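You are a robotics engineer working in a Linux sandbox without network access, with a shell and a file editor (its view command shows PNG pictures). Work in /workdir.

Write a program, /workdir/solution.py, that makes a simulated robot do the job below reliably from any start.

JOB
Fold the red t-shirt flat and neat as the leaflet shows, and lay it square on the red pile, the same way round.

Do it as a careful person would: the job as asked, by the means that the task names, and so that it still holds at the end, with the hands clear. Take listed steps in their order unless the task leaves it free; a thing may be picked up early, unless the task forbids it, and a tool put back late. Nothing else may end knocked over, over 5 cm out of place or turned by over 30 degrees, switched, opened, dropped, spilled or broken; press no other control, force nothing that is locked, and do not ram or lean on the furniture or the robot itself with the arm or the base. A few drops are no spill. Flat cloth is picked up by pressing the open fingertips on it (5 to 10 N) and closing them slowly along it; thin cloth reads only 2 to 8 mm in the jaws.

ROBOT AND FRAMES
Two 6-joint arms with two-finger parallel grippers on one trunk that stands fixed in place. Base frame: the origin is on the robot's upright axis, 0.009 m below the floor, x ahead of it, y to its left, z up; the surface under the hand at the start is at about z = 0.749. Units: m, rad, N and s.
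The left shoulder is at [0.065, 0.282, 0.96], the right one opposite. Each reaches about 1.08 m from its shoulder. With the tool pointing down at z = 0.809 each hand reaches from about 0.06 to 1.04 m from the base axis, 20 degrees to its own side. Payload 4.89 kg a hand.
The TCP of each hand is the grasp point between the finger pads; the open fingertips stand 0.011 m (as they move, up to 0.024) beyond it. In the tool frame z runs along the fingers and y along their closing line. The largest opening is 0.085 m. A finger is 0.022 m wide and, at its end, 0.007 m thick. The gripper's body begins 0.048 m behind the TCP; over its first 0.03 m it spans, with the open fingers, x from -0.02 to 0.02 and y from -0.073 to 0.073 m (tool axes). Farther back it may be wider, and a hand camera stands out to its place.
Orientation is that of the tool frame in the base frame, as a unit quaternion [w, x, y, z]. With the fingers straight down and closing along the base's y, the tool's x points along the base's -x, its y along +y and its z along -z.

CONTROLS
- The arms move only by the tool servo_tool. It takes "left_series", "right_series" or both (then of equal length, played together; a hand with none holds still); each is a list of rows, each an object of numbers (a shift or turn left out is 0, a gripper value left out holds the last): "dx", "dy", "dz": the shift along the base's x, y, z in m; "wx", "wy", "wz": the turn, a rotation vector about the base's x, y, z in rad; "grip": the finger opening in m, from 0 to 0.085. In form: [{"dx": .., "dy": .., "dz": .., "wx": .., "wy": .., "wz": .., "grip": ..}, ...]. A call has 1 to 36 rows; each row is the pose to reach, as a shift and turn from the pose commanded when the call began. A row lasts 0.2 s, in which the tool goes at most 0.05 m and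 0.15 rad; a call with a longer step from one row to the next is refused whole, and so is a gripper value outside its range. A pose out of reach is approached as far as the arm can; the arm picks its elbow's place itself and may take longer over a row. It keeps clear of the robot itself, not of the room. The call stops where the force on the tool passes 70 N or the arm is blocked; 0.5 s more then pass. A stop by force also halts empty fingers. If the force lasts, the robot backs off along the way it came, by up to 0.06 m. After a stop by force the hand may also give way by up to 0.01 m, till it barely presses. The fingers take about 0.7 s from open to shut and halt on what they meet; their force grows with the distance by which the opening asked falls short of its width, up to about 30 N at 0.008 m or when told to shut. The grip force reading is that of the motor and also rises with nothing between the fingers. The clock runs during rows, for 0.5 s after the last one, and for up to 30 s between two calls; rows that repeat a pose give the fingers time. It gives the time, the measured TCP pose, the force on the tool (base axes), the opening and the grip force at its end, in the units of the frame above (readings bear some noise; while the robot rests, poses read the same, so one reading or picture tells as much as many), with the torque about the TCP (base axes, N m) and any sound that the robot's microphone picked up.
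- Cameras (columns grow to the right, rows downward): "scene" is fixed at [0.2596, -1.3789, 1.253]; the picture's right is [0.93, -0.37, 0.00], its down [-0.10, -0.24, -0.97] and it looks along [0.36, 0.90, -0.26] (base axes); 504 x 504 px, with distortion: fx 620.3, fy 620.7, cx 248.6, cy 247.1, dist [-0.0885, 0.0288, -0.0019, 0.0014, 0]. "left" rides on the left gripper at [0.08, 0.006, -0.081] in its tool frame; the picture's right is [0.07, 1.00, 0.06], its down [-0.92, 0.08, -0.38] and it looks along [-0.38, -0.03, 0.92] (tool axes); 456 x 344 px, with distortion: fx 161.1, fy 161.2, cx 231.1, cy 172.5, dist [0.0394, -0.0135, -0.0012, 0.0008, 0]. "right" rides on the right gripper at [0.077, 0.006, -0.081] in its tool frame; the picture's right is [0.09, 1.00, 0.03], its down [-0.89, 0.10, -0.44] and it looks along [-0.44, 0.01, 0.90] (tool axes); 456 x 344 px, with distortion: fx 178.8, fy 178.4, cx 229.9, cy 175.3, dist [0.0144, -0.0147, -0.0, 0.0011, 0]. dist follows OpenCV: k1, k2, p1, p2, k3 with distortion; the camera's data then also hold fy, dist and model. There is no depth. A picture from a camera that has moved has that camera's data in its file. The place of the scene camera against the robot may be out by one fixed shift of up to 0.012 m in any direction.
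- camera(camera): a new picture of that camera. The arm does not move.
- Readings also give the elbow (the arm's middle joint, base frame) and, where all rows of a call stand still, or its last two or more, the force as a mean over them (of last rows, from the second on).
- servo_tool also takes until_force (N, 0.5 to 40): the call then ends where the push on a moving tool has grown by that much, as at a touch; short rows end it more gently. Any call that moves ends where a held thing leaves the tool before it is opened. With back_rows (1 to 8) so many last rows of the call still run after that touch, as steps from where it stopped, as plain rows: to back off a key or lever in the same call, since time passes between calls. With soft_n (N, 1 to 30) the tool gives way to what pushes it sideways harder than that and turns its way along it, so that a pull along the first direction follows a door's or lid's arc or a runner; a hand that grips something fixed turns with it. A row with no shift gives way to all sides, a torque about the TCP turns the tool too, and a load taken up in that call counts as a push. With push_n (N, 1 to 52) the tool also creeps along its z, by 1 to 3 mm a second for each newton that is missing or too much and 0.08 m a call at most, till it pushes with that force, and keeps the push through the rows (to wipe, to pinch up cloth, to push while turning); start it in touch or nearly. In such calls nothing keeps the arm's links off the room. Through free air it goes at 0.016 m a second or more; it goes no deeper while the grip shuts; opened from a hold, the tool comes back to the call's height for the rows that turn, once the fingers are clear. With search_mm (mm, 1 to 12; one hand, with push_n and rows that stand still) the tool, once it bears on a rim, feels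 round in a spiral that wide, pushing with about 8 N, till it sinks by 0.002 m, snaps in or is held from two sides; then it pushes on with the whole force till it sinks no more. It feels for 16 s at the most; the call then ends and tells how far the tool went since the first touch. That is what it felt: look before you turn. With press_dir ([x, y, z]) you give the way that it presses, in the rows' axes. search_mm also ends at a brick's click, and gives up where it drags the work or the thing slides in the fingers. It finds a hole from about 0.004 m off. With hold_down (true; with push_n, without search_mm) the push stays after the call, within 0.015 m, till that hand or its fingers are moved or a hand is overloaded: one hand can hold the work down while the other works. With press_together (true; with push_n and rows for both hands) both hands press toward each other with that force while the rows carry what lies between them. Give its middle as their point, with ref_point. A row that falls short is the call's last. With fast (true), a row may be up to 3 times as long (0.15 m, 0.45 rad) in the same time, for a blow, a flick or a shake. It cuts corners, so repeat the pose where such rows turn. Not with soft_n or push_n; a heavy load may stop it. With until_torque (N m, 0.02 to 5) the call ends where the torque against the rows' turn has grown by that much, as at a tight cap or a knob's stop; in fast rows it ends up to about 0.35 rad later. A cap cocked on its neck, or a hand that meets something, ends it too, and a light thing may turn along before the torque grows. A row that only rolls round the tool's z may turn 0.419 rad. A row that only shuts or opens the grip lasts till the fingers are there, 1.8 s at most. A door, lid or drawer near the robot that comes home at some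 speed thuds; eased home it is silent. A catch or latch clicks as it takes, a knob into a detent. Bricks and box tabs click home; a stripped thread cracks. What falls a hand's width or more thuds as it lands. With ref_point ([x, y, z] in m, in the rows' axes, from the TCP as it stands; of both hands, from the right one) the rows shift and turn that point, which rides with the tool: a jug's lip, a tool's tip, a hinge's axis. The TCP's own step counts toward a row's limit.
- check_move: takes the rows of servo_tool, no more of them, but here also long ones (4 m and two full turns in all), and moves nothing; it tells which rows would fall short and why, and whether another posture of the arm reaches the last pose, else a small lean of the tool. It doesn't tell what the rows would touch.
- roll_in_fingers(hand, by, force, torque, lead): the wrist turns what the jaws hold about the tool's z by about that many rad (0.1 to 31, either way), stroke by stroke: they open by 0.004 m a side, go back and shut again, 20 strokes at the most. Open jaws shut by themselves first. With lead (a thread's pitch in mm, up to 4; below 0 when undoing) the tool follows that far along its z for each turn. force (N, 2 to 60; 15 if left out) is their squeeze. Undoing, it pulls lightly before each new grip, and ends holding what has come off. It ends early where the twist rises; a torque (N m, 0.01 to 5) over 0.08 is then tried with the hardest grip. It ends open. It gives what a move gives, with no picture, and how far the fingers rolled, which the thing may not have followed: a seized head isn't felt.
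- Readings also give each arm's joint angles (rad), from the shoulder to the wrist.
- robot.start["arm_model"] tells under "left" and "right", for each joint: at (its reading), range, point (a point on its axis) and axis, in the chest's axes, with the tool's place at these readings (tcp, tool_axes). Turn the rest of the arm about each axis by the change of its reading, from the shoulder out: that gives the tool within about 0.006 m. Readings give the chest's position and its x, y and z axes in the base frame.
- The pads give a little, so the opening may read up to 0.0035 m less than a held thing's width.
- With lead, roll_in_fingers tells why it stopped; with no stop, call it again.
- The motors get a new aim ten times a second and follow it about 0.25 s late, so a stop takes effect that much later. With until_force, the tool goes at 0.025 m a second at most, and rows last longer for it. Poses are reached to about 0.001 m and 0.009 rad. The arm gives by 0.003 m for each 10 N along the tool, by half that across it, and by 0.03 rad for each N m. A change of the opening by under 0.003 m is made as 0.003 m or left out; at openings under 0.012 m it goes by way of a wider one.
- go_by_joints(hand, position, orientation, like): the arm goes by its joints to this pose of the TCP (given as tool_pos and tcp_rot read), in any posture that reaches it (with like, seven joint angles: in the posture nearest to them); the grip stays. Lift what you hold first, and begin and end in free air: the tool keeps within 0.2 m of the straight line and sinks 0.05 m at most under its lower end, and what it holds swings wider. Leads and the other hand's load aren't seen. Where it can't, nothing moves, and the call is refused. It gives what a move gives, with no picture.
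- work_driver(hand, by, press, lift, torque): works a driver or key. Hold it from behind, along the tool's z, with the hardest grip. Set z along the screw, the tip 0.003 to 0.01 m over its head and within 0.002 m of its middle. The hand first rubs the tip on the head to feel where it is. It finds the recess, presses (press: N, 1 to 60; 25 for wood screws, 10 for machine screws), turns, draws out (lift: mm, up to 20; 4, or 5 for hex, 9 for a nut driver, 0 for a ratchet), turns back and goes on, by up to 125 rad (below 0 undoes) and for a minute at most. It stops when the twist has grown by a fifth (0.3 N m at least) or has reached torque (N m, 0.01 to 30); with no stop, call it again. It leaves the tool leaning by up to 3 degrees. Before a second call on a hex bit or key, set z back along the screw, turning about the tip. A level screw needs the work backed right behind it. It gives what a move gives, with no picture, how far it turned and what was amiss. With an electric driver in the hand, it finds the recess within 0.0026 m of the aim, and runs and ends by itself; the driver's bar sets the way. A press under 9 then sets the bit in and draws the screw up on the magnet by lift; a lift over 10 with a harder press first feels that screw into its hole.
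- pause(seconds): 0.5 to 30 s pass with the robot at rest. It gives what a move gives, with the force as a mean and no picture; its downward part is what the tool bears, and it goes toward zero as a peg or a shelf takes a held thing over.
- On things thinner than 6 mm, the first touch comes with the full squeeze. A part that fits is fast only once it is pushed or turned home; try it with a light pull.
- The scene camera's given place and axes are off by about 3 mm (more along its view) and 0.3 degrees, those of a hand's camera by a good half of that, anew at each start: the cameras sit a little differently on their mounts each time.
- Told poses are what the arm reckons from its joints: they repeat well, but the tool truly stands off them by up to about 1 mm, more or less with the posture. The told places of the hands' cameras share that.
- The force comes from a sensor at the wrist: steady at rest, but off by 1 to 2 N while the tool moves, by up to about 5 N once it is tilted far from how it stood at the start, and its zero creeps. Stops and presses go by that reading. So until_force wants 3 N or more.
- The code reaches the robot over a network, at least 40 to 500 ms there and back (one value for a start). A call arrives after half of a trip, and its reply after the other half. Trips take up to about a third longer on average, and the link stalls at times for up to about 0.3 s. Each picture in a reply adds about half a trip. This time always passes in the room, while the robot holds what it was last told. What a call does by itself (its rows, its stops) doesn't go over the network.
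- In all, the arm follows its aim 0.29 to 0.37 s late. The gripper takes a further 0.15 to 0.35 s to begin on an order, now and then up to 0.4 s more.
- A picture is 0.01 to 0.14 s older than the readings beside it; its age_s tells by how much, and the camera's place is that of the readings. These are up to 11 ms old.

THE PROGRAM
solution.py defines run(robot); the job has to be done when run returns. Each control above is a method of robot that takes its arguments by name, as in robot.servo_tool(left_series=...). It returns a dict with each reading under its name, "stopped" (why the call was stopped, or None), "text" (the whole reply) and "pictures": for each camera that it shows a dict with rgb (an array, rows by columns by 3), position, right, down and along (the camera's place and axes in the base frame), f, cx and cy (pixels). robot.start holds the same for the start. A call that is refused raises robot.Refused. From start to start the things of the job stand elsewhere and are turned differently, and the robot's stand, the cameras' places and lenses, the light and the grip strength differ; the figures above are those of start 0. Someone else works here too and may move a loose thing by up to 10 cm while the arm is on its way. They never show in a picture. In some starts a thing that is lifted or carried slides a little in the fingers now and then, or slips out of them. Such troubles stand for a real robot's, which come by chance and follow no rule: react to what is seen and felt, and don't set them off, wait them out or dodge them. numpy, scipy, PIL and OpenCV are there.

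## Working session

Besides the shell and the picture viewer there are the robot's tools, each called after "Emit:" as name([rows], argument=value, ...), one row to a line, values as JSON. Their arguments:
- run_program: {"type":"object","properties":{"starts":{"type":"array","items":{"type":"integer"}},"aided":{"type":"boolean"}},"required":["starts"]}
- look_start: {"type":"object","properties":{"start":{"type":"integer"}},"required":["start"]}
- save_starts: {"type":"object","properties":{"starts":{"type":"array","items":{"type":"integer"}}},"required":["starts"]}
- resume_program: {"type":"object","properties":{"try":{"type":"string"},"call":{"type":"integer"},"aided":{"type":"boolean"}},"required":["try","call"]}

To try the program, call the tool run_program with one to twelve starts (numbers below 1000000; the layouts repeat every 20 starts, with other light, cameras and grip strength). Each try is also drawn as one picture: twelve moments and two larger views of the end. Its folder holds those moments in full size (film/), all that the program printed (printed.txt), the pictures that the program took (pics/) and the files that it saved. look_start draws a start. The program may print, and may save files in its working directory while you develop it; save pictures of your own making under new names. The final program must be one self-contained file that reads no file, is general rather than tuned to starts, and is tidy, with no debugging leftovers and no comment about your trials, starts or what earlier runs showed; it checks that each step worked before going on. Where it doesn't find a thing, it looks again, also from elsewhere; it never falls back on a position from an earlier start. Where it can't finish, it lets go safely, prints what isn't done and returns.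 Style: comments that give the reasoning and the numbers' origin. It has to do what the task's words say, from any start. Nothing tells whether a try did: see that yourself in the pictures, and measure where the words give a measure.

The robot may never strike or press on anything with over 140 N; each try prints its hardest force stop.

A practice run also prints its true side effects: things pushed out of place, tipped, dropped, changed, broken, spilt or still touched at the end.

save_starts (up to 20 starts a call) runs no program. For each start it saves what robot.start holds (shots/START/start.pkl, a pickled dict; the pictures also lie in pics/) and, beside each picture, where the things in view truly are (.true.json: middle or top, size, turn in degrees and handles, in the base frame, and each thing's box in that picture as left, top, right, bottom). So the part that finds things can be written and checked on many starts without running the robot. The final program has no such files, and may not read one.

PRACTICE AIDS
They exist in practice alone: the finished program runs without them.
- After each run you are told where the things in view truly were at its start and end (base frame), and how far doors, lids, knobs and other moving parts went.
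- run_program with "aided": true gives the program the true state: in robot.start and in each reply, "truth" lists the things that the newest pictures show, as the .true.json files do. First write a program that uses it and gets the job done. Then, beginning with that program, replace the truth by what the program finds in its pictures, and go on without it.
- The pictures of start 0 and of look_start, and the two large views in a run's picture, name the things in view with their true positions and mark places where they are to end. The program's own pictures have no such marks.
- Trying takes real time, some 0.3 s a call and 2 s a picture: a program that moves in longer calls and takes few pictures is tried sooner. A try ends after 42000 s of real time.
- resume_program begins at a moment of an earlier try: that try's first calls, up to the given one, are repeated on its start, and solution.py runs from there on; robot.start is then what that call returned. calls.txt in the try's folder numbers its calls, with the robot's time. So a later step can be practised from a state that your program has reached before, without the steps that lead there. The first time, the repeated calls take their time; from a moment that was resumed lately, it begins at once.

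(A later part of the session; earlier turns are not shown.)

```bash
cd /workdir && sed -n 1,330p src/c_arms.py
```

```text
# ---------------------------------------------------------------- the arms' shape and reach
#
# A pose is six numbers: the place of the shut fingertips, the yaw of the line along which
# the fingers close (0: along y), and the level direction in which the fingers lean, as long
# as their angle from the vertical. Blending such numbers never winds the wrist the long way.

# Lengths between the joint axes, from robot.start['arm_model'].
UPPER_ARM, FOREARM, WRIST_INSET, WRIST_LINK, WRIST_TO_TCP = 0.425, 0.392, 0.134, 0.100, 0.242
TCP_TO_TIP = 0.024
REACH = UPPER_ARM + FOREARM - 0.008     # short of the straight elbow, where the arm crawls
FULL_LENGTH = np.hypot(REACH + np.hypot(WRIST_TO_TCP + TCP_TO_TIP, WRIST_LINK), WRIST_INSET)
ROLL_RANGE = 2.9                        # the last joint ends at 3.05 rad
BALLS = np.array([0.06, 0.06, 0.06, 0.07, 0.07, 0.05, 0.05, 0.05,    # upper arm, elbow, forearm
                  0.06, 0.06, 0.06, 0.05, 0.045,                     # wrist and gripper body
                  0.03, 0.026, 0.026, 0.02])                         # camera, knuckles, fingers
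# The robot keeps an arm 3 cm off the other's upper arm and 2 cm off its forearm, and a gripper
# 5.5 cm off the upper arm.
GUARD = np.zeros((len(BALLS), len(BALLS)))
GUARD[:4, :11], GUARD[5:8, :11], GUARD[:4, 11:] = 0.03, 0.02, 0.055
NEAREST = BALLS + BALLS[:, None] + np.maximum(GUARD, GUARD.T)
UP = np.array([0, 0, 1.0])


def rotation_of(poses):
    """The tool's axes as columns: turned by the yaw while pointing down, then leaned."""
    yaw, lean = poses[..., 3], poses[..., 4:]
    angle = np.hypot(lean[..., :1], lean[..., 1:])
    fingers = np.concatenate([lean * np.sinc(angle / np.pi), -np.cos(angle)], -1)
    closing = np.stack([-np.sin(yaw), np.cos(yaw), 0 * yaw], -1)
    closing -= dot(closing, fingers)[..., None] * (fingers - UP) / (1 + np.cos(angle))
    return np.stack([np.cross(closing, fingers), closing, fingers], -1)


def pose_from(tcp, rotation):
    fingers = rotation[:, 2]
    slope = np.hypot(*fingers[:2])
    pose = np.r_[tcp + TCP_TO_TIP * fingers, 0, fingers[:2] * np.arctan2(slope, -fingers[2]) / max(slope, 1e-9)]
    rest = rotation_of(pose).T @ rotation
    pose[3] = -angle_of(rest[:, 0])
    return pose


def pose_at(xy, z, closing, lean=(0, 0)):
    """The pose with the fingertips at a place, closing along a level direction."""
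    return np.r_[xy, z, angle_of(closing) - np.pi / 2, lean]


def raised(pose, by):
    return pose + np.r_[0, 0, by, 0, 0, 0]


def turned(poses, by):
    return poses + np.r_[0, 0, 0, by, 0, 0]


def withdrawn(poses):
    """Where hands go after letting go: back along their fingers, then up."""
    back = np.array(poses)
    back[..., :3] -= 0.045 * rotation_of(back)[..., 2]
    return np.stack([back, raised(back, 0.08)], -2)


def tip_rise(opening):
    """How far open fingertips stand back from shut ones: 13 mm wide open, on 57 mm links."""
    return 0.057 - np.sqrt(0.057 ** 2 - (opening / 2 - 0.0063) ** 2)


class Arm:
    """Where an arm's links are in a pose, elbow up."""

    def __init__(self, hand, start):
        self.side = SIDE[hand]
        self.base = np.add(start['arm_model'][hand]['point'][0], start['chest position'])

    def shape(self, poses):
        """Middles of balls that cover the arm, its overreach, and its joints' spare travel."""
        rotation = rotation_of(poses)
        tool_x, tool_y, tool_z = np.moveaxis(rotation, -1, 0)
        tip = poses[..., :3]
        wrist = tip - (WRIST_TO_TCP + TCP_TO_TIP) * tool_z
        out = wrist - self.base
        radius = np.maximum(np.hypot(out[..., 0], out[..., 1]), 0.14)
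        bearing = np.arctan2(out[..., 1], out[..., 0]) + self.side * np.arcsin(WRIST_INSET / radius)
        ahead = np.stack([np.cos(bearing), np.sin(bearing), 0 * bearing], -1)
        across = np.cross(UP, ahead)
        link = np.cross(tool_z, across)
        off_singular = np.sqrt(dot(link, link))
        link /= np.maximum(off_singular, 1e-6)[..., None]
        knee = wrist - WRIST_LINK * link
        run, rise = dot(knee - self.base, ahead), knee[..., 2] - self.base[2]
        span = np.hypot(run, rise)
        lift = np.arctan2(rise, run) + np.arccos(np.clip(
            (UPPER_ARM ** 2 + span ** 2 - FOREARM ** 2) / (2 * UPPER_ARM * span), -1, 1))
        upper = UPPER_ARM * (np.cos(lift)[..., None] * ahead + np.sin(lift)[..., None] * UP)
        inset = -self.side * WRIST_INSET * across
        elbow, end = self.base + upper, knee - inset
        balls = [self.base + inset + f * upper for f in (0.05, 0.38, 0.7, 1)]
        balls += [elbow + f * (end - elbow) for f in (0, 0.25, 0.5, 0.75, 1)]
        balls += [knee, wrist, tip - 0.19 * tool_z, tip - 0.12 * tool_z, tip - 0.11 * tool_z + 0.085 * tool_x,
                  tip - 0.075 * tool_z + 0.04 * tool_y, tip - 0.075 * tool_z - 0.04 * tool_y, tip - 0.02 * tool_z]
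        roll = np.arctan2(-dot(link, tool_y), -dot(link, tool_x))
        wound = poses[..., 3] - bearing
        roll = wound + wrap(roll - wound)
        balls = np.stack(balls, -2)
        off_trunk = np.sqrt(balls[..., 0] ** 2 + balls[..., 1] ** 2) - BALLS - np.where(balls[..., 2] < 1.1, 0.1, 0.04)
        spare = np.minimum.reduce([span - 0.25, radius - 0.25, 0.3 * (off_singular - 0.45),
                                   0.3 * (ROLL_RANGE - np.abs(roll)), off_trunk.min(-1)])
        return balls, span - REACH, spare

    def drawn_in(self, poses, margin=0):
        """The poses, each brought toward the shoulder by as much as it is out of reach."""
        poses = np.array(poses, float)
        for _ in range(4):
            out = poses[..., :2] - self.base[:2]
            over = np.maximum(self.shape(poses)[1] + margin, 0)
            poses[..., :2] -= out * (over / np.linalg.norm(out, axis=-1))[..., None]
        return poses


def gap_between(balls, other):
    apart = np.sqrt(np.abs((balls ** 2).sum(-1)[..., :, None] + (other ** 2).sum(-1)[..., None, :]
                           - 2 * balls @ np.swapaxes(other, -1, -2)))
    return (apart - NEAREST).min((-1, -2))


# The share of the shirt that may hang over the table's rim. Cloth slides on the table with a
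# third of its load, and the rim adds to that, so it would slip off with a share of 0.36.
OVERHANG = 0.27


class Room:
    """What has been found out about the table and the things on it."""

    def __init__(self):
        self.z = ROUGH_TABLE_Z
        self.table = self.leaflet = self.pile = None
        self.pile_height = 0.065
        self.berth = 0.018         # beside the pile: its shirts lie that far askew, and shift at a touch

    @contextlib.contextmanager
    def imagine(self, **things):
        """Plan as if these things stood otherwise."""
        known = dict(vars(self))
        vars(self).update(things)
        try:
            yield
        finally:

    def gap(self, balls):
        """The least clearance of an arm from the things; fingers may come down on table and pile."""
        height = balls[..., 2] - self.z
        gap = (height - BALLS)[..., :-1].min(-1) + 0.015
        if self.pile:
            off_pile = self.pile.outside(balls)
            berth = self.berth * (off_pile[..., -1:] > 0)
            apart = np.maximum(off_pile, height - self.pile_height + 0.015 - berth) - berth
            gap = np.minimum(gap, (apart - BALLS)[..., :-1].min(-1))
            # Tall furniture stands a good 0.1 m beyond the table's end that is farther from the pile;
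            # beside the robot its handles nearly halve that distance.
            ahead, aside = self.table.coordinates(balls)
            beyond = -np.sign(self.table.local(self.pile.centre)[1]) * aside - TABLE_SIZE[1] / 2
            gap = np.minimum(gap, (np.where(ahead < -0.55, 0.06, 0.1) - beyond - BALLS).min(-1))
        if self.leaflet:
            behind_foot = self.leaflet.coordinates(balls)[0] + LEAFLET_SIZE[0] / 2
            off_face = (height * LEAFLET_LEAN - behind_foot * LEAFLET_HEIGHT) / np.hypot(LEAFLET_LEAN, LEAFLET_HEIGHT)
            apart = np.maximum.reduce([self.leaflet.outside(balls), height - LEAFLET_HEIGHT, off_face])
            gap = np.minimum(gap, (apart - BALLS).min(-1) - 0.015)
        return gap

    def clear(self, points):
        """How far points on the table are from the pile and the leaflet."""
        return np.minimum(self.pile.outside(points), self.leaflet.outside(points) - 0.01)

    def free(self, points):
        """How far they are from those and from the table's rim."""
        return np.minimum(-self.table.outside(points), self.clear(points))

    def hanging(self, rims):
        """The share of an outline's depth that lies beyond the table's rim."""
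        beyond = self.table.outside(rims)
        return beyond.max(-1) / np.ptp(beyond, axis=-1)

    def spots(self, margin):
        """Places on the table, 3 cm apart, with that much free room around them."""
        spots = self.table.world(lattice(*(np.arange(-size / 2, size / 2, 0.03) for size in TABLE_SIZE)))
        return spots[self.free(spots) > margin]

    def headings(self, degrees):
        return self.table.angle + np.radians(np.arange(0, 360, degrees))

    def places(self, outline, angles, spots=None):
        """Frames in which cloth of this outline stays on the table and off the other things, and
        the cost of a narrow fit in each. Its middle is tried on the given spots, or everywhere."""
        middle, rim = outline.mean(0), outline[::12]
        spots = self.spots(0.08) if spots is None else spots
        spots = spots[np.linalg.norm(spots, axis=1) < 1.05]
        frames = []
        for angle in angles:
            turn = Frame((0, 0), angle)
            rims = spots[:, None] + turn.world(rim - middle)
            roomy = (self.clear(rims).min(-1) > 0.015) & (self.hanging(rims) < OVERHANG)
            frames += [Frame(spot - turn.world(middle), angle) for spot in spots[roomy]]
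        free = np.array([self.free(frame.world(rim)).min() for frame in frames])
        return np.array(frames), np.interp(free, (-0.13, -0.08, 0.015, 0.05), (25, 10, 0.7, 0))


# ---------------------------------------------------------------- choosing hands and leans

IMPOSSIBLE = 100.0
LEVEL_LEANS = np.radians(sorted(range(-64, 65, 8), key=abs))
FREE_LEANS = np.array([[0, 0]] + [np.radians(tilt) * heading(a) for tilt in (12, 25, 40, 58)
                                  for a in np.radians(np.arange(0, 360, 36))])
LONGEST_LEAN = np.arctan2(WRIST_TO_TCP + TCP_TO_TIP, WRIST_LINK)    # puts the hand in line with the arm
STRETCHES = np.array([0.25, 0.45, 0.6, 0.75, 0.88, 1])              # shares of the way to that lean


def tightness(gap):
    """The cost of a clearance: nothing from 4 cm on, and prohibitive below zero."""
    return np.where(gap < 0, IMPOSSIBLE * (1 - gap), (np.maximum(0.04 - gap, 0) / 0.04) ** 2)


class Planner:
    """Fits wished-for tracks of poses to the arms.

    Fingers that press on the table must both touch it, so in a track's `pressed` stages a
    hand may lean only about its closing line; in the others any way. A hand may also be
    turned by half a turn, and by `turns` where the closing line is not critical: one list of
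    angles for all tracks or one for each, which `turning` applies.
    """

    def __init__(self, arms, room):
        self.arms, self.room = arms, room

    def choices(self, hand, tracks, pressed):
        """For tracks (..., stage, 6): poses (..., stage, lean, 6), their balls and their costs."""
        arm = self.arms[hand]
        tracks = np.array(tracks, float)
        yaw = np.unwrap(tracks[..., 3], axis=-1)
        out = tracks[..., :2] - arm.base[:2]
        wound = yaw - np.arctan2(out[..., 1], out[..., 0]) - 0.2 * arm.side
        middle = (wound.max(-1, keepdims=True) + wound.min(-1, keepdims=True)) / 2
        tracks[..., 3] = yaw + wrap(middle) - middle
        longest = LONGEST_LEAN * out / np.linalg.norm(out, axis=-1, keepdims=True) - tracks[..., 4:]
        leans = np.concatenate([np.broadcast_to(FREE_LEANS, tracks.shape[:-1] + FREE_LEANS.shape),
                                STRETCHES[:, None] * longest[..., None, :]], -2)
        level = np.resize(LEVEL_LEANS, leans.shape[-2])[:, None]
        weight = np.ones((tracks.shape[-2], 1))
        for stage in pressed:
            leans[..., stage, :, :] = level * np.moveaxis(heading(tracks[..., stage, 3]), 0, -1)[..., None, :]
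            weight[stage] = 8
        # Beyond the table's rim there is nothing to press on, and cloth that is let go there falls.
        on_table = np.where(tracks[..., 2] < self.room.z + 0.017, -4 * self.room.table.outside(tracks), 1)[..., None]
        poses = np.repeat(tracks[..., None, :], leans.shape[-2], -2)
        poses[..., 4:] += leans
        balls, over, spare = arm.shape(poses)
        gap = np.minimum.reduce([self.room.gap(balls), spare, -4 * over]).clip(max=on_table)
        return poses, balls, tightness(gap) + weight * (leans ** 2).sum(-1)

    def at_arms_length(self, tracks):
        """Which of many sets of tracks (set, track, stage, 6) stay within the arms' full length."""
        near = {hand: np.linalg.norm(tracks[..., :3] - arm.base, axis=-1).max(-1) < FULL_LENGTH
                for hand, arm in self.arms.items()}
        return np.any([np.all([near[hand][:, k] for k, hand in enumerate(order)], 0)
                       for order in itertools.permutations(HANDS, tracks.shape[1])], 0)

    def ways(self, hand, tracks, turns=(0,), pressed=(0,), turning=turned, held=False):
        """For each way to turn a hand: its least cost, that of the turn itself, and its choices."""
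        for turn, half in itertools.product(turns, (0,) if held else (0, np.pi)):
            poses, balls, costs = self.choices(hand, turned(turning(tracks, turn), half), pressed)
            yield 3 * turn ** 2 + costs.min(-1).sum(-1), 3 * turn ** 2, poses, balls, costs

    def alone(self, hand, tracks, **options):
        """The cost of many tracks (..., stage, 6) for an arm, if the other were not there."""
        return np.min([way[0] for way in self.ways(hand, tracks, **options)], 0)

    def rough_cost(self, tracks, turns=(0,), **options):
        """The cost of many sets of tracks (set, track, stage, 6), the arms taken one by one."""
        costs = [{hand: self.alone(hand, track, turns=angles, **options) for hand in HANDS}
                 for track, angles in zip(tracks.swapaxes(0, 1), itertools.cycle(np.atleast_2d(turns)))]
        return np.min([sum(cost[hand] for cost, hand in zip(costs, order))
                       for order in itertools.permutations(HANDS, len(costs))], 0)

    def step_costs(self, frames, tracks_in, **options):
        """The rough cost of a step in each frame. Most are ruled out by the arms' length alone."""
        tracks = np.array([tracks_in(frame, self.room.z) for frame in frames])
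        costs = np.full(len(frames), 10 * IMPOSSIBLE)
        near = np.flatnonzero(self.at_arms_length(tracks)) if len(frames) else []
        for first in range(0, len(near), 60):
            costs[near[first:first + 60]] = self.rough_cost(tracks[near[first:first + 60]], **options)
        return costs

    def plan(self, tracks, turns=(0,), orders=None, **options):
        """The cheapest way to follow one or two tracks: its cost, and poses for each hand.

        `orders` lists which hands may take the tracks. With `held`, the yaws stay as given.
        """
        best = (np.inf, None)
        for order in orders or itertools.permutations(HANDS, len(tracks)):
            ways = [self.ways(*each, **options) for each in zip(order, tracks, itertools.cycle(np.atleast_2d(turns)))]
            for pair in sorted(itertools.product(*ways), key=lambda pair: sum(way[0] for way in pair))[:12]:
                if sum(way[0] for way in pair) >= best[0] or best[1] and max(way[0] for way in pair) > IMPOSSIBLE:
                    break
                cost, poses = self.together(order, [way[2:] for way in pair])
                cost += sum(way[1] for way in pair)
                if cost < best[0]:
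                    best = (cost, dict(zip(order, poses)))
        return best

    def demand(self, tracks, **options):
        cost, plan = self.plan(tracks, **options)
        if cost > IMPOSSIBLE:
            raise Setback('the arms cannot reach for the next step')
        return plan

    def best(self, options, tracks_of, tries=25, **settings):
        """Of options given as (rough cost, further cost, option), the cheapest that can be planned:
        its whole cost, the plan and the option."""
        best = (IMPOSSIBLE, None, None)
        for count, (rough, further, option) in enumerate(sorted(options, key=lambda o: o[0] + o[1])):
            if rough + further >= best[0] or count > tries * (1 if best[1] else 20):
                break
            cost, plan = self.plan(tracks_of(option), **settings)
            if cost + further < best[0]:
                best = (cost + further, plan, option)
        return best

    def gap(self, order, poses):
        """The least clearance of these hands in poses (hand, ..., 6), from all that limits them."""
```

```bash
cd /workdir && sed -n 330,600p src/c_arms.py
```

```text
        """The least clearance of these hands in poses (hand, ..., 6), from all that limits them."""
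        shapes = [self.arms[hand].shape(part) for hand, part in zip(order, poses)]
        gaps = [np.minimum.reduce([self.room.gap(balls), spare, -4 * over]) for balls, over, spare in shapes]
        return np.minimum.reduce(gaps + [gap_between(shapes[0][0], other[0]) for other in shapes[1:]])

    def together(self, order, ways):
        """Stage by stage, the leans that keep the arms apart, on the way too, and change least."""
        total, chosen = 0, []
        extra = np.zeros((len(ways), 1, 2))
        stages = len(ways[0][0])
        for stage in range(stages):
            poses, balls, costs = (np.array([way[k][stage] for way in ways]) for k in range(3))
            leans = poses[..., 4:] - poses[:, :1, 4:]
            costs += 0.5 * ((leans - extra) ** 2).sum(-1)
            for thorough in (False, True):
                if thorough:
                    joint = costs[0] if len(ways) == 1 else (
                        costs[0][:, None] + costs[1] + tightness(gap_between(balls[0][:, None], balls[1])))
                    picks = np.array(np.unravel_index(np.argsort(joint, axis=None)[:40], joint.shape))
                else:
                    picks = costs.argmin(1, keepdims=True)
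                ends = np.take_along_axis(poses, picks[..., None], 1)[:, :, None]
                before = chosen[-1][:, None, None] if chosen else ends
                passed = before + (ends - before) * np.linspace(0.2, 1, 5)[:, None]
                if chosen and stage == stages - 1:
                    away = [self.arms[hand].drawn_in(withdrawn(end[:, 0]), 0.01) for hand, end in zip(order, ends)]
                    passed = np.concatenate([passed, away], 2)
                gap = self.gap(order, passed).min(-1)
                cost = np.take_along_axis(costs, picks, 1).sum(0) + tightness(gap)
                if gap[0] > 0.035 or costs.min(1).max() > IMPOSSIBLE:
                    break
            total += cost.min()
            extra = np.take_along_axis(leans, picks[:, cost.argmin(), None, None], 1)
            chosen.append(ends[:, cost.argmin(), 0])
            if total > IMPOSSIBLE:
                break
        return total, np.swapaxes(chosen, 0, 1)


# ---------------------------------------------------------------- moving and looking

ROW_SHIFT, ROW_TURN, CALL_ROWS = 0.044, 0.14, 36      # just inside servo_tool's limits
WIDE_OPEN = 0.085
HOVER = 0.13                                          # clears the heap and shows the camera the cloth below
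PRESS_N = 7                                           # the task asks for 5 to 10 N on cloth


class Hands:
    """The robot's controls in terms of poses."""

    def __init__(self, robot, room):
        self.robot, self.room = robot, room
        self.arms = {hand: Arm(hand, robot.start) for hand in HANDS}
        self.pose = {}
        self.stalls = 0            # moves that were held up since the hands last came through
        self.chance = np.random.default_rng(0)
        self.note(robot.start)
        # A picture is clear from its top edge to the fingertips, 30 degrees ahead of the tool's
        # axis. This is how far ahead of that axis the middle of the clear part lies.
        self.squint = {}
        for hand in HANDS:
            camera = robot.start['pictures'][hand]
            pitch = np.arcsin(-rotation_of(self.pose[hand])[:, 0] @ camera['along'])
            self.squint[hand] = (np.radians(30) + pitch - np.arctan2(camera['cy'], camera['f'])) / 2

    def note(self, reply):
        self.reply = reply
        for hand in HANDS:
            rotation = Rotation.from_quat(np.roll(reply[hand + '_tcp_rot'], -1)).as_matrix()
            # Of the yaws a whole turn apart, only one lies within the last joint's range.
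            pose = pose_from(np.array(reply[hand + '_tool_pos']), rotation)
            poses = pose + np.outer((0, 1, -1), (0, 0, 0, 2 * np.pi, 0, 0))
            self.pose[hand] = poses[self.arms[hand].shape(poses)[2].argmax()]

    def settle(self):
        """Fresh readings, after the half second that the fingers take for their last millimetres."""
        self.note(self.robot.pause(seconds=0.5))

    def width(self, hand):
        return self.reply[hand + '_width']

    def force(self, hand):
        return np.array(self.reply[hand + '_ft_force'])

    def home(self, hand):
        """Where a hand waits: as far out to its own side as the room allows."""
        arm = self.arms[hand]
        poses = np.array([np.r_[arm.base + [0.42, aside * arm.side, 0.17], 0, 0, 0]
                          for aside in np.arange(0.03 if self.room.pile else -WRIST_INSET, -0.26, -0.02)])
        return poses[np.minimum(self.room.gap(arm.shape(poses)[0]), 0.04).argmax()]

    def blend(self, tracks, pace=ROW_SHIFT):
        """Poses row by row from where the hands are through the stages of their tracks."""
        stops = np.array([np.vstack([self.pose[hand], track]) for hand, track in tracks.items()])
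        paces = np.broadcast_to(pace, stops.shape[1] - 1)
        rows = []
        for k, step in enumerate(paces):
            leg = stops[:, k + 1] - stops[:, k]
            turn = np.hypot(leg[:, 3], np.linalg.norm(leg[:, 4:], axis=1)).max() * 1.15
            count = int(np.ceil(max(np.linalg.norm(leg[:, :3], axis=1).max() / step,
                                    turn / (ROW_TURN * max(1, step / ROW_SHIFT)), 1)))
            rows += [stops[:, k] + leg * (n + 1) / count for n in range(count)]
        return dict(zip(tracks, np.swapaxes(rows, 0, 1)))

    def play(self, rows, grip=None, **options):
        """Run rows of poses; `grip` is one opening or one for each row. True if a touch ended it."""
        count = len(next(iter(rows.values())))
        for first in range(0, count, CALL_ROWS):
            part = slice(first, first + CALL_ROWS)
            series = {}
            for hand, poses in rows.items():
                poses = np.vstack([self.pose[hand], poses[part]])
                rotation = rotation_of(poses)
                tcp = poses[:, :3] - TCP_TO_TIP * rotation[:, :, 2]
                steps = np.c_[tcp[1:] - tcp[0], Rotation.from_matrix(rotation[1:] @ rotation[0].T).as_rotvec()]
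                if grip is not None:
                    steps = np.c_[steps, np.broadcast_to(grip, count)[part]]
                series[hand + '_series'] = [dict(zip(('dx', 'dy', 'dz', 'wx', 'wy', 'wz', 'grip'), step))
                                            for step in steps.tolist()]
            try:
                self.note(self.robot.servo_tool(**series, **options))
                trouble = self.reply['stopped']
            except self.robot.Refused as refusal:
                trouble = f'a move was refused: {refusal}'
            if trouble and 'as much as was asked' in trouble:
                return True
            short = max(np.linalg.norm(self.pose[hand][:3] - poses[part][-1][:3]) for hand, poses in rows.items())
            if trouble or short > 0.015 and 'push_n' not in options:
                self.stalls += 1
                raise Setback(trouble or f'a hand fell short by {short:.3f} m')
        return False

    def eased(self, rows):
        """The rows, cut finer where one arm follows close upon the other. The robot keeps each
        arm off where the other truly is, and that lags its aim by nearly two rows."""
        count = len(next(iter(rows.values())))
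        poses = {hand: np.vstack([self.pose[hand], rows.get(hand, [self.pose[hand]] * count)]) for hand in HANDS}
        left, right = (self.arms[hand].shape(poses[hand])[0] for hand in HANDS)
        late = np.maximum(np.arange(count) - 1, 0)
        gap = np.minimum(gap_between(left[1:], right[late]), gap_between(left[late], right[1:]))
        closing = gap < np.minimum(gap_between(left[1:], right[1:]) - 0.01, 0.015)
        parts = np.where(ndimage.binary_dilation(closing, iterations=2), 4, 1)
        times = np.cumsum(np.repeat(1 / parts, parts))
        return {hand: interp1d(range(count + 1), poses[hand], axis=0)(times) for hand in rows}

    def follow(self, tracks, pace=ROW_SHIFT, grip=None, **options):
        if np.max(pace) > ROW_SHIFT:
            options['fast'] = True
        return self.play(self.eased(self.blend(tracks, pace)), grip, **options)

    def clearance(self, rows):
        """The gap in each row of poses, for the arms against each other and the things."""
        shapes = [self.arms[hand].shape(rows.get(hand, self.pose[hand])) for hand in HANDS]
        left, right = (np.minimum(self.room.gap(balls), spare + 0.02) for balls, _, spare in shapes)
        return np.minimum(gap_between(shapes[0][0], shapes[1][0]), np.minimum(left, right))

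    def within_reach(self, rows):
        return {hand: self.arms[hand].drawn_in(poses) for hand, poses in rows.items()}

    def plain_ways(self, hand, goal):
        """A hand's ways to a goal: up to one of two heights, across early, late, evenly or by its home, and down."""
        for height in (HOVER, 0.34):
            leave, arrive = (raised(pose, max(0, self.room.z + height - pose[2])) for pose in (self.pose[hand], goal))
            for middle in ((leave + arrive) / 2, arrive, leave, self.home(hand)):
                yield self.pose[hand], leave, middle, arrive, goal

    def way_to(self, goals):
        """Tracks to both hands' goals. The best of the plain ways is bent at random for as long as
        it is tight, and the more the oftener the arms have just been held up."""
        ways = np.array(list(itertools.product(*(self.plain_ways(hand, goals[hand]) for hand in HANDS))))
        wanted = 0.03 + 0.015 * min(self.stalls, 3)
        shares = (1 - np.cos(np.linspace(0, np.pi, 15)))[:, None] / 2
        for attempt in range(30):
            legs = np.diff(ways, axis=2)
            passed = ways[:, :, :-1, None] + legs[:, :, :, None] * shares
            gaps = self.clearance(self.within_reach(dict(zip(HANDS, passed.swapaxes(0, 1))))).clip(max=wanted)
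            length = np.maximum(np.linalg.norm(legs[..., :3], axis=-1), np.linalg.norm(legs[..., 3:], axis=-1) / 3)
            best = np.argmax(gaps.min((1, 2)) + gaps.mean((1, 2)) - 0.005 * length.max(1).sum(1))
            way, gaps = ways[best], gaps[best].ravel()
            if gaps.min() > min(gaps[0], gaps[-1], 0.02) - 0.001 and attempt >= 5 * self.stalls:
                break
            ways = np.repeat([way], 48, 0)
            bends = self.chance.normal(size=(47, 2, 3, 6)) * (self.chance.random((47, 2, 3, 1)) < 0.4)
            ways[1:, :, 1:4] += bends * [0.03, 0.03, 0.03, 0.15, 0.15, 0.15]
            ways[:, :, 1:4, 2] = ways[:, :, 1:4, 2].clip(self.room.z + HOVER)
        if gaps.min() < min(gaps[0], 0) - 0.01:
            raise Setback('no clear way for the hands')
        return dict(zip(HANDS, way[:, 1:]))

    def go(self, goals, grip=None, then=None):
        """Bring empty hands to poses through free air. A hand with no goal makes way, also for
        the tracks `then` that are to follow."""
        goals = dict(goals)
        for hand in HANDS:
            if hand not in goals:
                other, = goals
                ahead = self.blend({other: np.vstack([goals[other], *(then or {}).values()])})[other]
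                crowded = gap_between(self.arms[other].shape(ahead)[0], self.arms[hand].shape(self.pose[hand])[0])
                goals[hand] = self.home(hand) if crowded.min() < 0.08 else self.pose[hand]
        self.follow(self.within_reach(self.blend(self.way_to(goals), 0.04)), grip=grip)
        self.stalls = 0

    def picture(self, hand):
        """A picture from a hand's camera, with a mask of what the robot itself hides in it."""
        picture = dict(self.robot.camera(camera=hand)['pictures'][hand])
        rows, cols = picture['rgb'].shape[:2]
        pixels = np.stack(np.meshgrid(np.arange(1.5, cols, 4), np.arange(1.5, rows, 4)), -1)
        lens = np.array([[picture['f'], 0, picture['cx']],
                         [0, picture.get('fy', picture['f']), picture['cy']], [0, 0, 1]])
        flat = cv2.undistortPoints(pixels.reshape(-1, 1, 2), lens, np.array(picture.get('dist', (0,) * 5), float))[:, 0]
        rays = np.c_[flat, np.ones(len(flat))] @ np.array([picture['right'], picture['down'], picture['along']])
        rays /= np.linalg.norm(rays, axis=1, keepdims=True)
        # Its own fingers hide all beyond the line from the lens over the fingertips' edge.
        rotation = rotation_of(self.pose[hand])
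        to_edge = (self.pose[hand][:3] - picture['position']) @ rotation + [0.015, 0, 0.002]
        in_tool = rays @ rotation
        hidden = in_tool[:, 0] * to_edge[2] < in_tool[:, 2] * to_edge[0]
        for other in HANDS:
            balls = self.arms[other].shape(self.pose[other])[0] - picture['position']
            for ball, radius in list(zip(balls, BALLS + 0.025))[:9 if other == hand else None]:
                hidden |= rays @ ball > np.sqrt(max(ball @ ball - radius ** 2, 0))
        picture['hidden'] = cv2.resize(hidden.reshape(pixels.shape[:2]).astype(np.uint8), (cols, rows),
                                       interpolation=cv2.INTER_NEAREST)
        return picture

    def viewpoint(self, hand, target, height, over=None):
        """A pose from which a hand's camera sees the target from as nearly above `over` as the
        arm allows, and its cost."""
        arm = self.arms[hand]
        over = target if over is None else over
        out = unit(over - arm.base[:2])
        back, turn, tilt, higher = lattice(np.arange(-0.06, 0.7, 0.03), np.radians([0, 25, -25, 50, -50]),
                                           np.radians([0, 7]), [0, 0.08, 0.16]).reshape(-1, 4).T
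        lens = np.c_[over - back[:, None] * out, self.room.z + height + higher]
        yaw = angle_of(out) + turn
        aim = target - lens[:, :2]
        slope = np.maximum(np.linalg.norm(aim, axis=1), 1e-6)
        lean = aim * (np.arctan2(slope, height + higher) / slope)[:, None]
        lean += (heading(yaw) * (tilt - self.squint[hand])).T
        poses = np.c_[lens, yaw, lean]
        poses[:, :3] += rotation_of(poses) @ [-0.078, 0, 0.105]
        balls, too_far, spare = arm.shape(poses)
        cost = (0.1 * tightness(np.minimum.reduce([self.room.gap(balls), spare, -4 * too_far]))
                + np.abs(back) + 0.02 * np.abs(turn) + 0.3 * tilt + 0.6 * higher)
        return cost.min(), poses[cost.argmin()]

    def look(self, target, height, over=None, hands=HANDS):
        """A picture of a place on the table, taken by the hand that has the better view."""
        views = {hand: self.viewpoint(hand, target, height, over) for hand in hands}
        goals = {hand: self.home(hand) for hand in HANDS}
        hand = min(views, key=lambda hand: views[hand][0] + 0.05 * np.linalg.norm((views[hand][1] - goals[hand])[:3]))
        goals[hand] = views[hand][1]
        self.go(goals)
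        return self.picture(hand)
```

```bash
cd /workdir && cat src/b_vision.py src/e_scout.py
```

```text
# ---------------------------------------------------------------- pictures

def project(picture, points):
    """Pixel column and row of base-frame points, and whether the picture holds them."""
    axes = np.array([picture['right'], picture['down'], picture['along']], float)
    seen = (points - np.asarray(picture['position'])) @ axes.T
    depth = np.maximum(seen[..., 2], 1e-3)
    x, y = seen[..., 0] / depth, seen[..., 1] / depth
    k1, k2, p1, p2, k3 = picture.get('dist', (0,) * 5)
    r2 = x * x + y * y
    gain = 1 + r2 * (k1 + r2 * (k2 + r2 * k3))
    col = picture['cx'] + picture['f'] * (x * gain + 2 * p1 * x * y + p2 * (r2 + 2 * x * x))
    row = picture['cy'] + picture.get('fy', picture['f']) * (
        y * gain + p1 * (r2 + 2 * y * y) + 2 * p2 * x * y)
    rows, cols = picture['rgb'].shape[:2]
    # Far off the axis the lens polynomial turns back into the picture.
    steady = 1 + r2 * (3 * k1 + 5 * k2 * r2) > 0.3
    return col, row, steady & (r2 < 5) & (col > 1) & (col < cols - 2) & (row > 1) & (row < rows - 2)


def greyed(picture, rim, z):
    """The picture with a flat thing of this rim painted out."""
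    rgb = picture['rgb'].copy()
    pixels = np.transpose(project(picture, np.c_[rim, np.full(len(rim), z)]))
    if pixels[:, 2].any():
        cv2.fillPoly(rgb, [pixels[pixels[:, 2] > 0, :2].round().astype(np.int32)], np.median(rgb, (0, 1)))
    return dict(picture, rgb=rgb)


class Grid:
    """A square of cells on the table, on which pictures are redrawn as seen from above."""

    def __init__(self, centre, half, cell):
        self.origin = np.asarray(centre, float) - half
        self.cell = cell
        steps = np.arange(int(2 * half / cell))
        self.xy = self.place(np.stack(np.meshgrid(steps, steps), -1))

    def place(self, pixels):
        return self.origin + np.asarray(pixels) * self.cell

    def read(self, image, points):
        pixels = np.rint((points - self.origin) / self.cell).astype(int).clip(0, len(image) - 1)
        return image[pixels[..., 1], pixels[..., 0]]

    def draw(self, picture, z):
        """The picture's colours on the plane at height z, and which cells it truly shows."""
        points = np.dstack([self.xy, np.full(self.xy.shape[:2], z)])
        col, row, shown = project(picture, points)
        col, row = (np.where(shown, m, 0).astype(np.float32) for m in (col, row))
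        if 'hidden' in picture:
            shown &= cv2.remap(picture['hidden'], col, row, cv2.INTER_NEAREST) == 0
        return cv2.remap(picture['rgb'].astype(np.float32), col, row, cv2.INTER_LINEAR), shown

    def outline(self, mask):
        """The rim of a blob, anticlockwise, in steps of 2 mm."""
        rims, _ = cv2.findContours(mask.astype(np.uint8), cv2.RETR_EXTERNAL, cv2.CHAIN_APPROX_NONE)
        rim = max(rims, key=cv2.contourArea)
        if cv2.contourArea(rim, oriented=True) < 0:
            rim = rim[::-1]
        return resample(ndimage.gaussian_filter1d(self.place(rim[:, 0]), 1.2, axis=0, mode='wrap'))


RIM_STEP = 0.002


def resample(polygon):
    closed = np.vstack([polygon, polygon[:1]])
    run = np.r_[0, np.cumsum(np.linalg.norm(np.diff(closed, axis=0), axis=1))]
    at = np.arange(0, run[-1] - RIM_STEP / 2, RIM_STEP)
    return np.stack([np.interp(at, run, closed[:, k]) for k in (0, 1)], 1)


def balanced(colours, where):
    """Colours divided by the table's own grey, which takes out each camera's cast."""
    sample = colours[where] + 1
    ratio = sample[:, 0] / sample[:, 1]
    return (colours + 1) / np.median(sample[ratio <= 1.15 * np.percentile(ratio, 15)], axis=0)


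def cloth(colours):
    """Where a shirt is. Its excess of red is 0.35 to 0.6 and that of grey things about 0, in
    light or shade; a pixel that is half shirt and half table has 0.2."""
    red, weakest = colours[..., 0], colours[..., 1:].min(-1)
    return (red - weakest) / (red + weakest) > 0.21


def yellow(colours, on_cloth):
    """Where the pizza print is: its hue lies 15 to 35 degrees from the cloth's toward yellow."""
    red, green, blue = np.moveaxis(colours, -1, 0)
    hue = np.degrees(np.arctan2(np.sqrt(3) * (green - blue), 2 * red - green - blue))
    return ndimage.binary_opening(on_cloth & (hue > np.median(hue[on_cloth]) + 11))


def pale(colours, on_cloth):
    """Where lettering and cheese are: nearly as bright as the table, and far brighter than the cloth."""
    green = colours[..., 1]
    inside = ndimage.binary_erosion(ndimage.binary_fill_holes(on_cloth), iterations=3)
    return ndimage.binary_opening(inside & (green > max(0.8, 1.7 * np.median(green[on_cloth]))))


def cloth_from_above(grid, pictures, z, within):
    """Cells that are cloth in every picture that shows them, how many do, and where any shows print.

    What stands above the plane is drawn in a different place by each picture, so the
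    common part is the footprint.
    """
    common = within.copy()
    count = np.zeros(within.shape, int)
    printed = np.zeros((2, *within.shape), bool)
    for picture in pictures:
        colours, shown = grid.draw(picture, z)
        if (shown & within).sum() > 500:
            colours = balanced(colours, shown & within)
            on_cloth = cloth(colours) & shown & within
            common &= ndimage.binary_fill_holes(on_cloth) | ~shown
            count += shown
            if on_cloth.any():
                printed |= [yellow(colours, on_cloth), pale(colours, on_cloth)]
    return common & (count > 0), count, printed


def blobs(mask, least):
    labels, n = ndimage.label(mask)
    sizes = np.bincount(labels.ravel())
    return [labels == k for k in range(1, n + 1) if sizes[k] >= least]


def edge_tensor(grid, pictures, z):
    """Strength and direction of edges on the plane z, as a mean over the pictures.

    Edges that truly lie at this height coincide and add up. Each counts as 1 at most, so
    that a faint rim weighs as much as black print.
    """
    total, count = 0, 0
    for picture in pictures:
        colours, shown = grid.draw(picture, z)
        shown = ndimage.binary_erosion(shown, iterations=4)
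        level = cv2.GaussianBlur(np.log(colours + 10), (0, 0), 1.0)
        gy, gx = np.gradient(level, axis=(0, 1))
        tensor = np.stack([(gx * gx).sum(-1), (gx * gy).sum(-1), (gy * gy).sum(-1)], -1)
        tensor /= (tensor[..., 0] + tensor[..., 2] + 0.03 ** 2)[..., None]
        total = total + tensor * shown[..., None]
        count = count + shown
    return (total / np.maximum(count, 2)[..., None]).astype(np.float32)


def edges_across(tensor, angle):
    """How much more the edges run across this heading than along it."""
    return (tensor[..., 0] - tensor[..., 2]) * np.cos(2 * angle) + 2 * tensor[..., 1] * np.sin(2 * angle)


def lattice(*ranges):
    return np.stack(np.meshgrid(*ranges, indexing='ij'), -1)


def find_table(pictures, z, on_table):
    """The table's rectangle: of those around a point on it, the one with most edge under its rim.

    Its first axis is the short one and points away from the robot.
    """
    grid = Grid(on_table, 1.1, 0.005)
    tensor = edge_tensor(grid, pictures, z)
    steps = np.arange(-220, 221) * grid.cell
    deep, wide = np.rint(np.array(TABLE_SIZE) / 2 / grid.cell).astype(int)
    cells = lattice(steps, steps)
    around_point = (np.abs(cells) < np.array(TABLE_SIZE) / 2 - 0.05).all(-1)

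    def best_at(angle):
        frame = Frame(on_table, angle)
        across = edges_across(grid.read(tensor, frame.world(cells)), angle)
        long_rim = ndimage.uniform_filter1d(across, 2 * wide, axis=1) * wide
        short_rim = -ndimage.uniform_filter1d(across, 2 * deep, axis=0) * deep
        score = (np.roll(long_rim, deep, 0) + np.roll(long_rim, -deep, 0)
                 + np.roll(short_rim, wide, 1) + np.roll(short_rim, -wide, 1)) * around_point
        k = np.unravel_index(score.argmax(), score.shape)
        return score[k], angle, frame.world(cells[k])

    rough = max(best_at(a)[:2] for a in np.radians(np.arange(-90, 90, 1.5)))[1]
    _, angle, centre = max((best_at(rough + a) for a in np.radians(np.arange(-1, 1.1, 0.25))),
                           key=lambda found: found[0])
    return Frame(centre, angle if heading(angle) @ centre > 0 else wrap(angle + np.pi), TABLE_SIZE)


def bare_table(grid, pictures, z, table):
    """Cells that most pictures show as smooth and of the table's grey."""
    within = table.outside(grid.xy) < -0.01
    votes = np.zeros(within.shape)
    for picture in pictures:
        colours, shown = grid.draw(picture, z)
        if (shown & within).mean() > 0.3 * within.mean():
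            level = np.log(cv2.GaussianBlur(balanced(colours, shown & within), (0, 0), 0.8))
            spread = cv2.morphologyEx(level, cv2.MORPH_GRADIENT, np.ones((7, 7))).max(-1)
            plain = shown & (spread < 0.16) & (np.abs(level).max(-1) < 0.3)
            plain = ndimage.binary_dilation(ndimage.binary_opening(plain, iterations=4), np.ones((7, 7)))
            votes += shown * (plain - 0.45)
    return votes >= 0


def find_leaflet(pictures, z, table):
    """The leaflet's footprint, its first axis pointing from its face to its back, or None.

    It stands where neither bare table nor cloth is seen; the four edges of its leaning face
    then fix it.
    """
    grid = Grid(table.centre, 0.75, 0.005)
    within = table.outside(grid.xy) < 0
    shirts = ndimage.binary_opening(cloth_from_above(grid, pictures, z, within)[0], iterations=8)
    covered = within & ~bare_table(grid, pictures, z, table) & ~ndimage.binary_dilation(shirts, iterations=5)
    levels = np.linspace(0, 1, 7)
    tensors = [edge_tensor(grid, pictures, z + f * LEAFLET_HEIGHT) for f in levels]
    depth, width = LEAFLET_SIZE
    along = np.linspace(-0.48, 0.48, 15) * width
    area = lattice(np.linspace(-0.45, 0.3, 5) * depth, along[::2]).reshape(-1, 2)
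    centres = grid.xy[ndimage.uniform_filter(covered.astype(float), 25) > 0.7]
    best = (0, None)
    for angle in np.radians(np.arange(0, 360, 2.5)):
        turn = Frame((0, 0), angle)
        cover = grid.read(covered, centres[:, None] + turn.world(area)).mean(1)
        likely, score = centres[cover > 0.75], 30 * cover[cover > 0.75]
        if not len(likely):
            continue
        for f, tensor in zip(levels, tensors):
            back = f * LEAFLET_LEAN - depth / 2
            if f in (0, 1):
                offsets, strength = [(back, a) for a in along], edges_across(tensor, angle)
            else:
                offsets, strength = [(back, -width / 2), (back, width / 2)], tensor[..., 0] + tensor[..., 2]
            score += grid.read(strength, likely[:, None] + turn.world(offsets)).sum(1)
        if score.max() > best[0]:
            best = (score.max(), Frame(likely[score.argmax()], angle, LEAFLET_SIZE))
    return best[1]


def find_shirts(pictures, z, table=None):
    """Rough middles of the two largest masses of cloth, the pile last: it shows the whole print.

    Until the table is known, two pictures must agree, which rules out red things in the room.
    """
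    grid = Grid((0.75, 0), 0.9, 0.004)
    if table:
        within, agreeing = table.outside(grid.xy) < 0.02, 1
    else:
        within, agreeing = (grid.xy[..., 0] > 0.2) & (np.linalg.norm(grid.xy, axis=-1) < 1.35), 2
    common, count, printed = cloth_from_above(grid, pictures, z + 0.02, within)
    found = blobs(ndimage.binary_opening(common & (count >= agreeing), iterations=4), 0.014 / grid.cell ** 2)
    found = sorted(sorted(found, key=np.sum)[-2:], key=lambda blob: printed[:, blob].mean())
    return [grid.xy[blob].mean(0) for blob in found]



# ---------------------------------------------------------------- finding the things

PINCH_OPENING = 0.044
CLOTH_HEIGHT = 0.004           # the level of a flat shirt's rim: two layers


class Scout:
    """Looks and feels, and keeps the room's description up to date."""

    def __init__(self, hands, planner):
        self.hands, self.planner, self.room = hands, planner, hands.room
        self.shirt_at = self.pile_print = self.doubted = None

    def locate(self, pictures, overview):
        """Note where the table, the leaflet, the heap and the pile are. False if one is missing."""
        room = self.room
        shirts = find_shirts(pictures, room.z)
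        if len(shirts) < 2:
            return False
        table = find_table([*pictures, overview], room.z, shirts[0])
        leaflet = find_leaflet([*pictures, overview], room.z, table)
        shirts = find_shirts(pictures, room.z, table)
        if len(shirts) < 2 or not leaflet:
            return False
        room.table, room.leaflet = table, leaflet
        self.shirt_at, room.pile = shirts[0], Frame(shirts[1], table.angle, (0.28, 0.28))
        return True

    def survey(self):
        """Look around from above the leaflet's height till all is found, then feel the heights."""
        hands, room = self.hands, self.room
        pictures = []
        for ahead, aside in ((0.5, 0.22), (0.68, 0.25), (0.95, 0.3), (0.6, 0.6), (1.0, 0.0)):
            hands.go({hand: hands.viewpoint(hand, np.array([ahead, aside * SIDE[hand] - 0.1]), 0.65,
                                            np.array([0.65, 0.3 * SIDE[hand] - 0.05]))[1] for hand in HANDS}, WIDE_OPEN)
            pictures += [hands.picture(hand) for hand in HANDS]
            if len(pictures) > 4:
                overview = hands.robot.camera(camera='scene')['pictures']['scene']
                if self.locate(pictures, overview):
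                    break
        else:
            raise GiveUp('the shirt, the pile and the leaflet were not all found')
        spots = room.spots(0.08)
        apart = np.linalg.norm(spots - self.shirt_at, axis=1)
        room.z = self.feel(spots[apart > 0.3], apart[apart > 0.3], room.z)
        self.locate(pictures, overview)
        room.pile_height = self.feel_pile()
        self.measure_pile()

    def feel(self, spots, dislike, rough_z):
        """The height of the surface, by a touch at the handiest of some spots."""
        tracks = np.array([[[pose_at(spot, rough_z + 0.03, (0, 1))]] for spot in spots])
        cost, plan = self.planner.plan(tracks[np.argmin(self.planner.rough_cost(tracks) + dislike)])
        if cost > IMPOSSIBLE:
            raise GiveUp('the table or the pile is out of reach')
        (hand, (pose,)), = plan.items()
        self.hands.go({hand: pose}, PINCH_OPENING)
        touched = self.hands.follow({hand: [raised(pose, -0.065)]}, 0.002, until_force=4)
        # A leaning finger touches with the corner of its 22 mm wide tip.
        lean = np.linalg.norm(pose[4:])
        z = self.hands.pose[hand][2] + tip_rise(PINCH_OPENING) - 0.011 * np.sin(lean)
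        self.hands.follow({hand: [raised(pose, 0.06)]})
        if not touched:
            raise Setback('no surface was felt where one was seen')
        return z

    def feel_pile(self):
        room = self.room
        return self.feel(room.pile.world([(0, 0), (-0.04, 0)]), [0, 0.1], room.z + room.pile_height) - room.z

    def sight_pile(self, shirt=None):
        """The pile's footprint and print. A shirt that was sighted is left out: close by, the two would merge."""
        room = self.room
        for height, back in ((0.48, 0), (0.6, 0.05), (0.7, 0.15)):
            picture = self.hands.look(room.pile.centre, height, room.pile.centre - back * room.table.axes[0])
            if shirt:
                picture = greyed(picture, shirt.rim, room.z + CLOTH_HEIGHT)
            found = find_pile(picture, room.z + room.pile_height - 0.005, room.pile.centre)
            if found:
                return found
        raise Setback('the pile was not recognised')

    def measure_pile(self, shirt=None):
        self.room.pile, self.pile_print = self.sight_pile(shirt)

    def silhouette(self):
        """The rim of the pile and of what lies on it, in the pile's frame. Each half is seen from
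        straight above its side, so that a flap that hangs down there shows as well."""
        room, pile = self.room, self.room.pile
        grid = Grid(pile.centre, 0.28, 0.002)
        halves = []
        for side in (1, -1):
            picture = self.hands.look(pile.world((0.02, side * pile.size[1] / 2)), 0.42)
            seen, _, _ = cloth_from_above(grid, [picture], room.z + room.pile_height - FOLDED_HEIGHT / 2,
                                          room.table.outside(grid.xy) < -0.005)
            if not seen.any():
                raise Setback('the pile is no longer where it was seen')
            rim = pile.local(grid.outline(ndimage.binary_opening(seen, iterations=2)))
            halves.append(rim[side * rim[:, 1] > 0])
        return np.vstack(halves)

    def pile_has_moved(self, pictures):
        """Whether half of the pile's pizza print is missing from its place, as after a shift of 3 cm."""
        room = self.room
        grid = Grid(room.pile.centre, 0.3, 0.004)
        within = room.table.outside(grid.xy) < -0.06
        _, count, printed = cloth_from_above(grid, pictures, room.z + room.pile_height, within)
        return grid.read((count > 0) & ~printed[0], self.pile_print).mean() > 0.5

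    def shirt_in(self, pictures):
        """The shirt in these pictures or None, and places at its rim that they do not show."""
        room = self.room
        grid = Grid(self.shirt_at, 0.6, 0.002)
        within = (room.table.outside(grid.xy) < 0.03) & (room.leaflet.outside(grid.xy) > 0)
        common, count, printed = cloth_from_above(grid, pictures, room.z + CLOTH_HEIGHT, within)
        common = ndimage.binary_opening(common & (room.pile.outside(grid.xy) > 0.012), iterations=2)
        found = blobs(ndimage.binary_fill_holes(common), 0.012 / grid.cell ** 2)
        if not found:
            return None, []
        mask = max(found, key=np.sum)
        return Sight(grid, mask, printed), grid.xy[ndimage.binary_dilation(mask, iterations=4) & (count == 0)]

    def sight_shirt(self):
        """The whole shirt, from above and from either side, so that only its footprint counts;
        or None if it is not on the table."""
        hands, table = self.hands, self.room.table
        for target in (self.shirt_at, *table.world([(-0.1, 0.3), (-0.1, 0), (0.15, 0.2)])):
            self.shirt_at = target
            pictures = [hands.look(target, 0.62)]
            sight, unseen = self.shirt_in(pictures)
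            if sight:
                break
        else:
            return None
        self.shirt_at = sight.centre
        radius = np.linalg.norm(sight.rim - sight.centre, axis=1).max()
        for hand in HANDS:
            over = sight.centre + [0, SIDE[hand] * min(radius + 0.03, 0.2)]
            pictures.append(hands.look(sight.centre, min(0.2 + 1.2 * radius, 0.55), over, [hand]))
        if self.pile_has_moved(pictures):
            with contextlib.suppress(Setback):      # the shirt may have fallen across it
                self.measure_pile()
        for _ in range(4):
            sight, unseen = self.shirt_in(pictures)
            if not sight:
                break
            if not len(unseen):
                self.shirt_at = sight.centre
                return sight
            pictures.append(hands.look(unseen[len(unseen) // 2], 0.55))
        raise Setback('the shirt could not be seen whole')

    def check_unmoved(self, sight, poses):
        """A last look by hands that hover over these poses. High folds or the print can mislead so
        close a view, so it is left out when a new sighting has just proved it wrong."""
        if self.doubted and np.abs(sight.depth(self.doubted.rim)).mean() < 0.002:
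            return
        if not all(self.still_there(sight, hand, pose[:2]) for hand, pose in poses.items()):
            self.doubted = sight
            raise Setback('the shirt is no longer where it was seen')

    def still_there(self, sight, hand, spot):
        """Whether the hand's camera shows the cloth around a spot as it was sighted."""
        grid = Grid(spot, 0.3, 0.002)
        colours, shown = grid.draw(self.hands.picture(hand), self.room.z + CLOTH_HEIGHT)
        depth = sight.grid.read(sight.depths, grid.xy)
        bare = shown & (depth < 0) & (self.room.free(grid.xy) > 0)
        if bare.sum() < 1000:
            return True        # the other hand is in the way, and its own camera will tell
        seen = cloth(balanced(colours, bare))
        far = np.linalg.norm(grid.xy - spot, axis=-1)
        inside, beside = (seen[part][np.argsort(far[part])[:400]]
                          for part in (shown & (depth > 0.005), bare & (np.abs(depth + 0.011) < 0.005)))
        # High folds hide some of the table beside the rim, so that test is the milder one.
        return inside.sum() >= 0.9 * inside.size and beside.sum() <= 0.8 * beside.size
```

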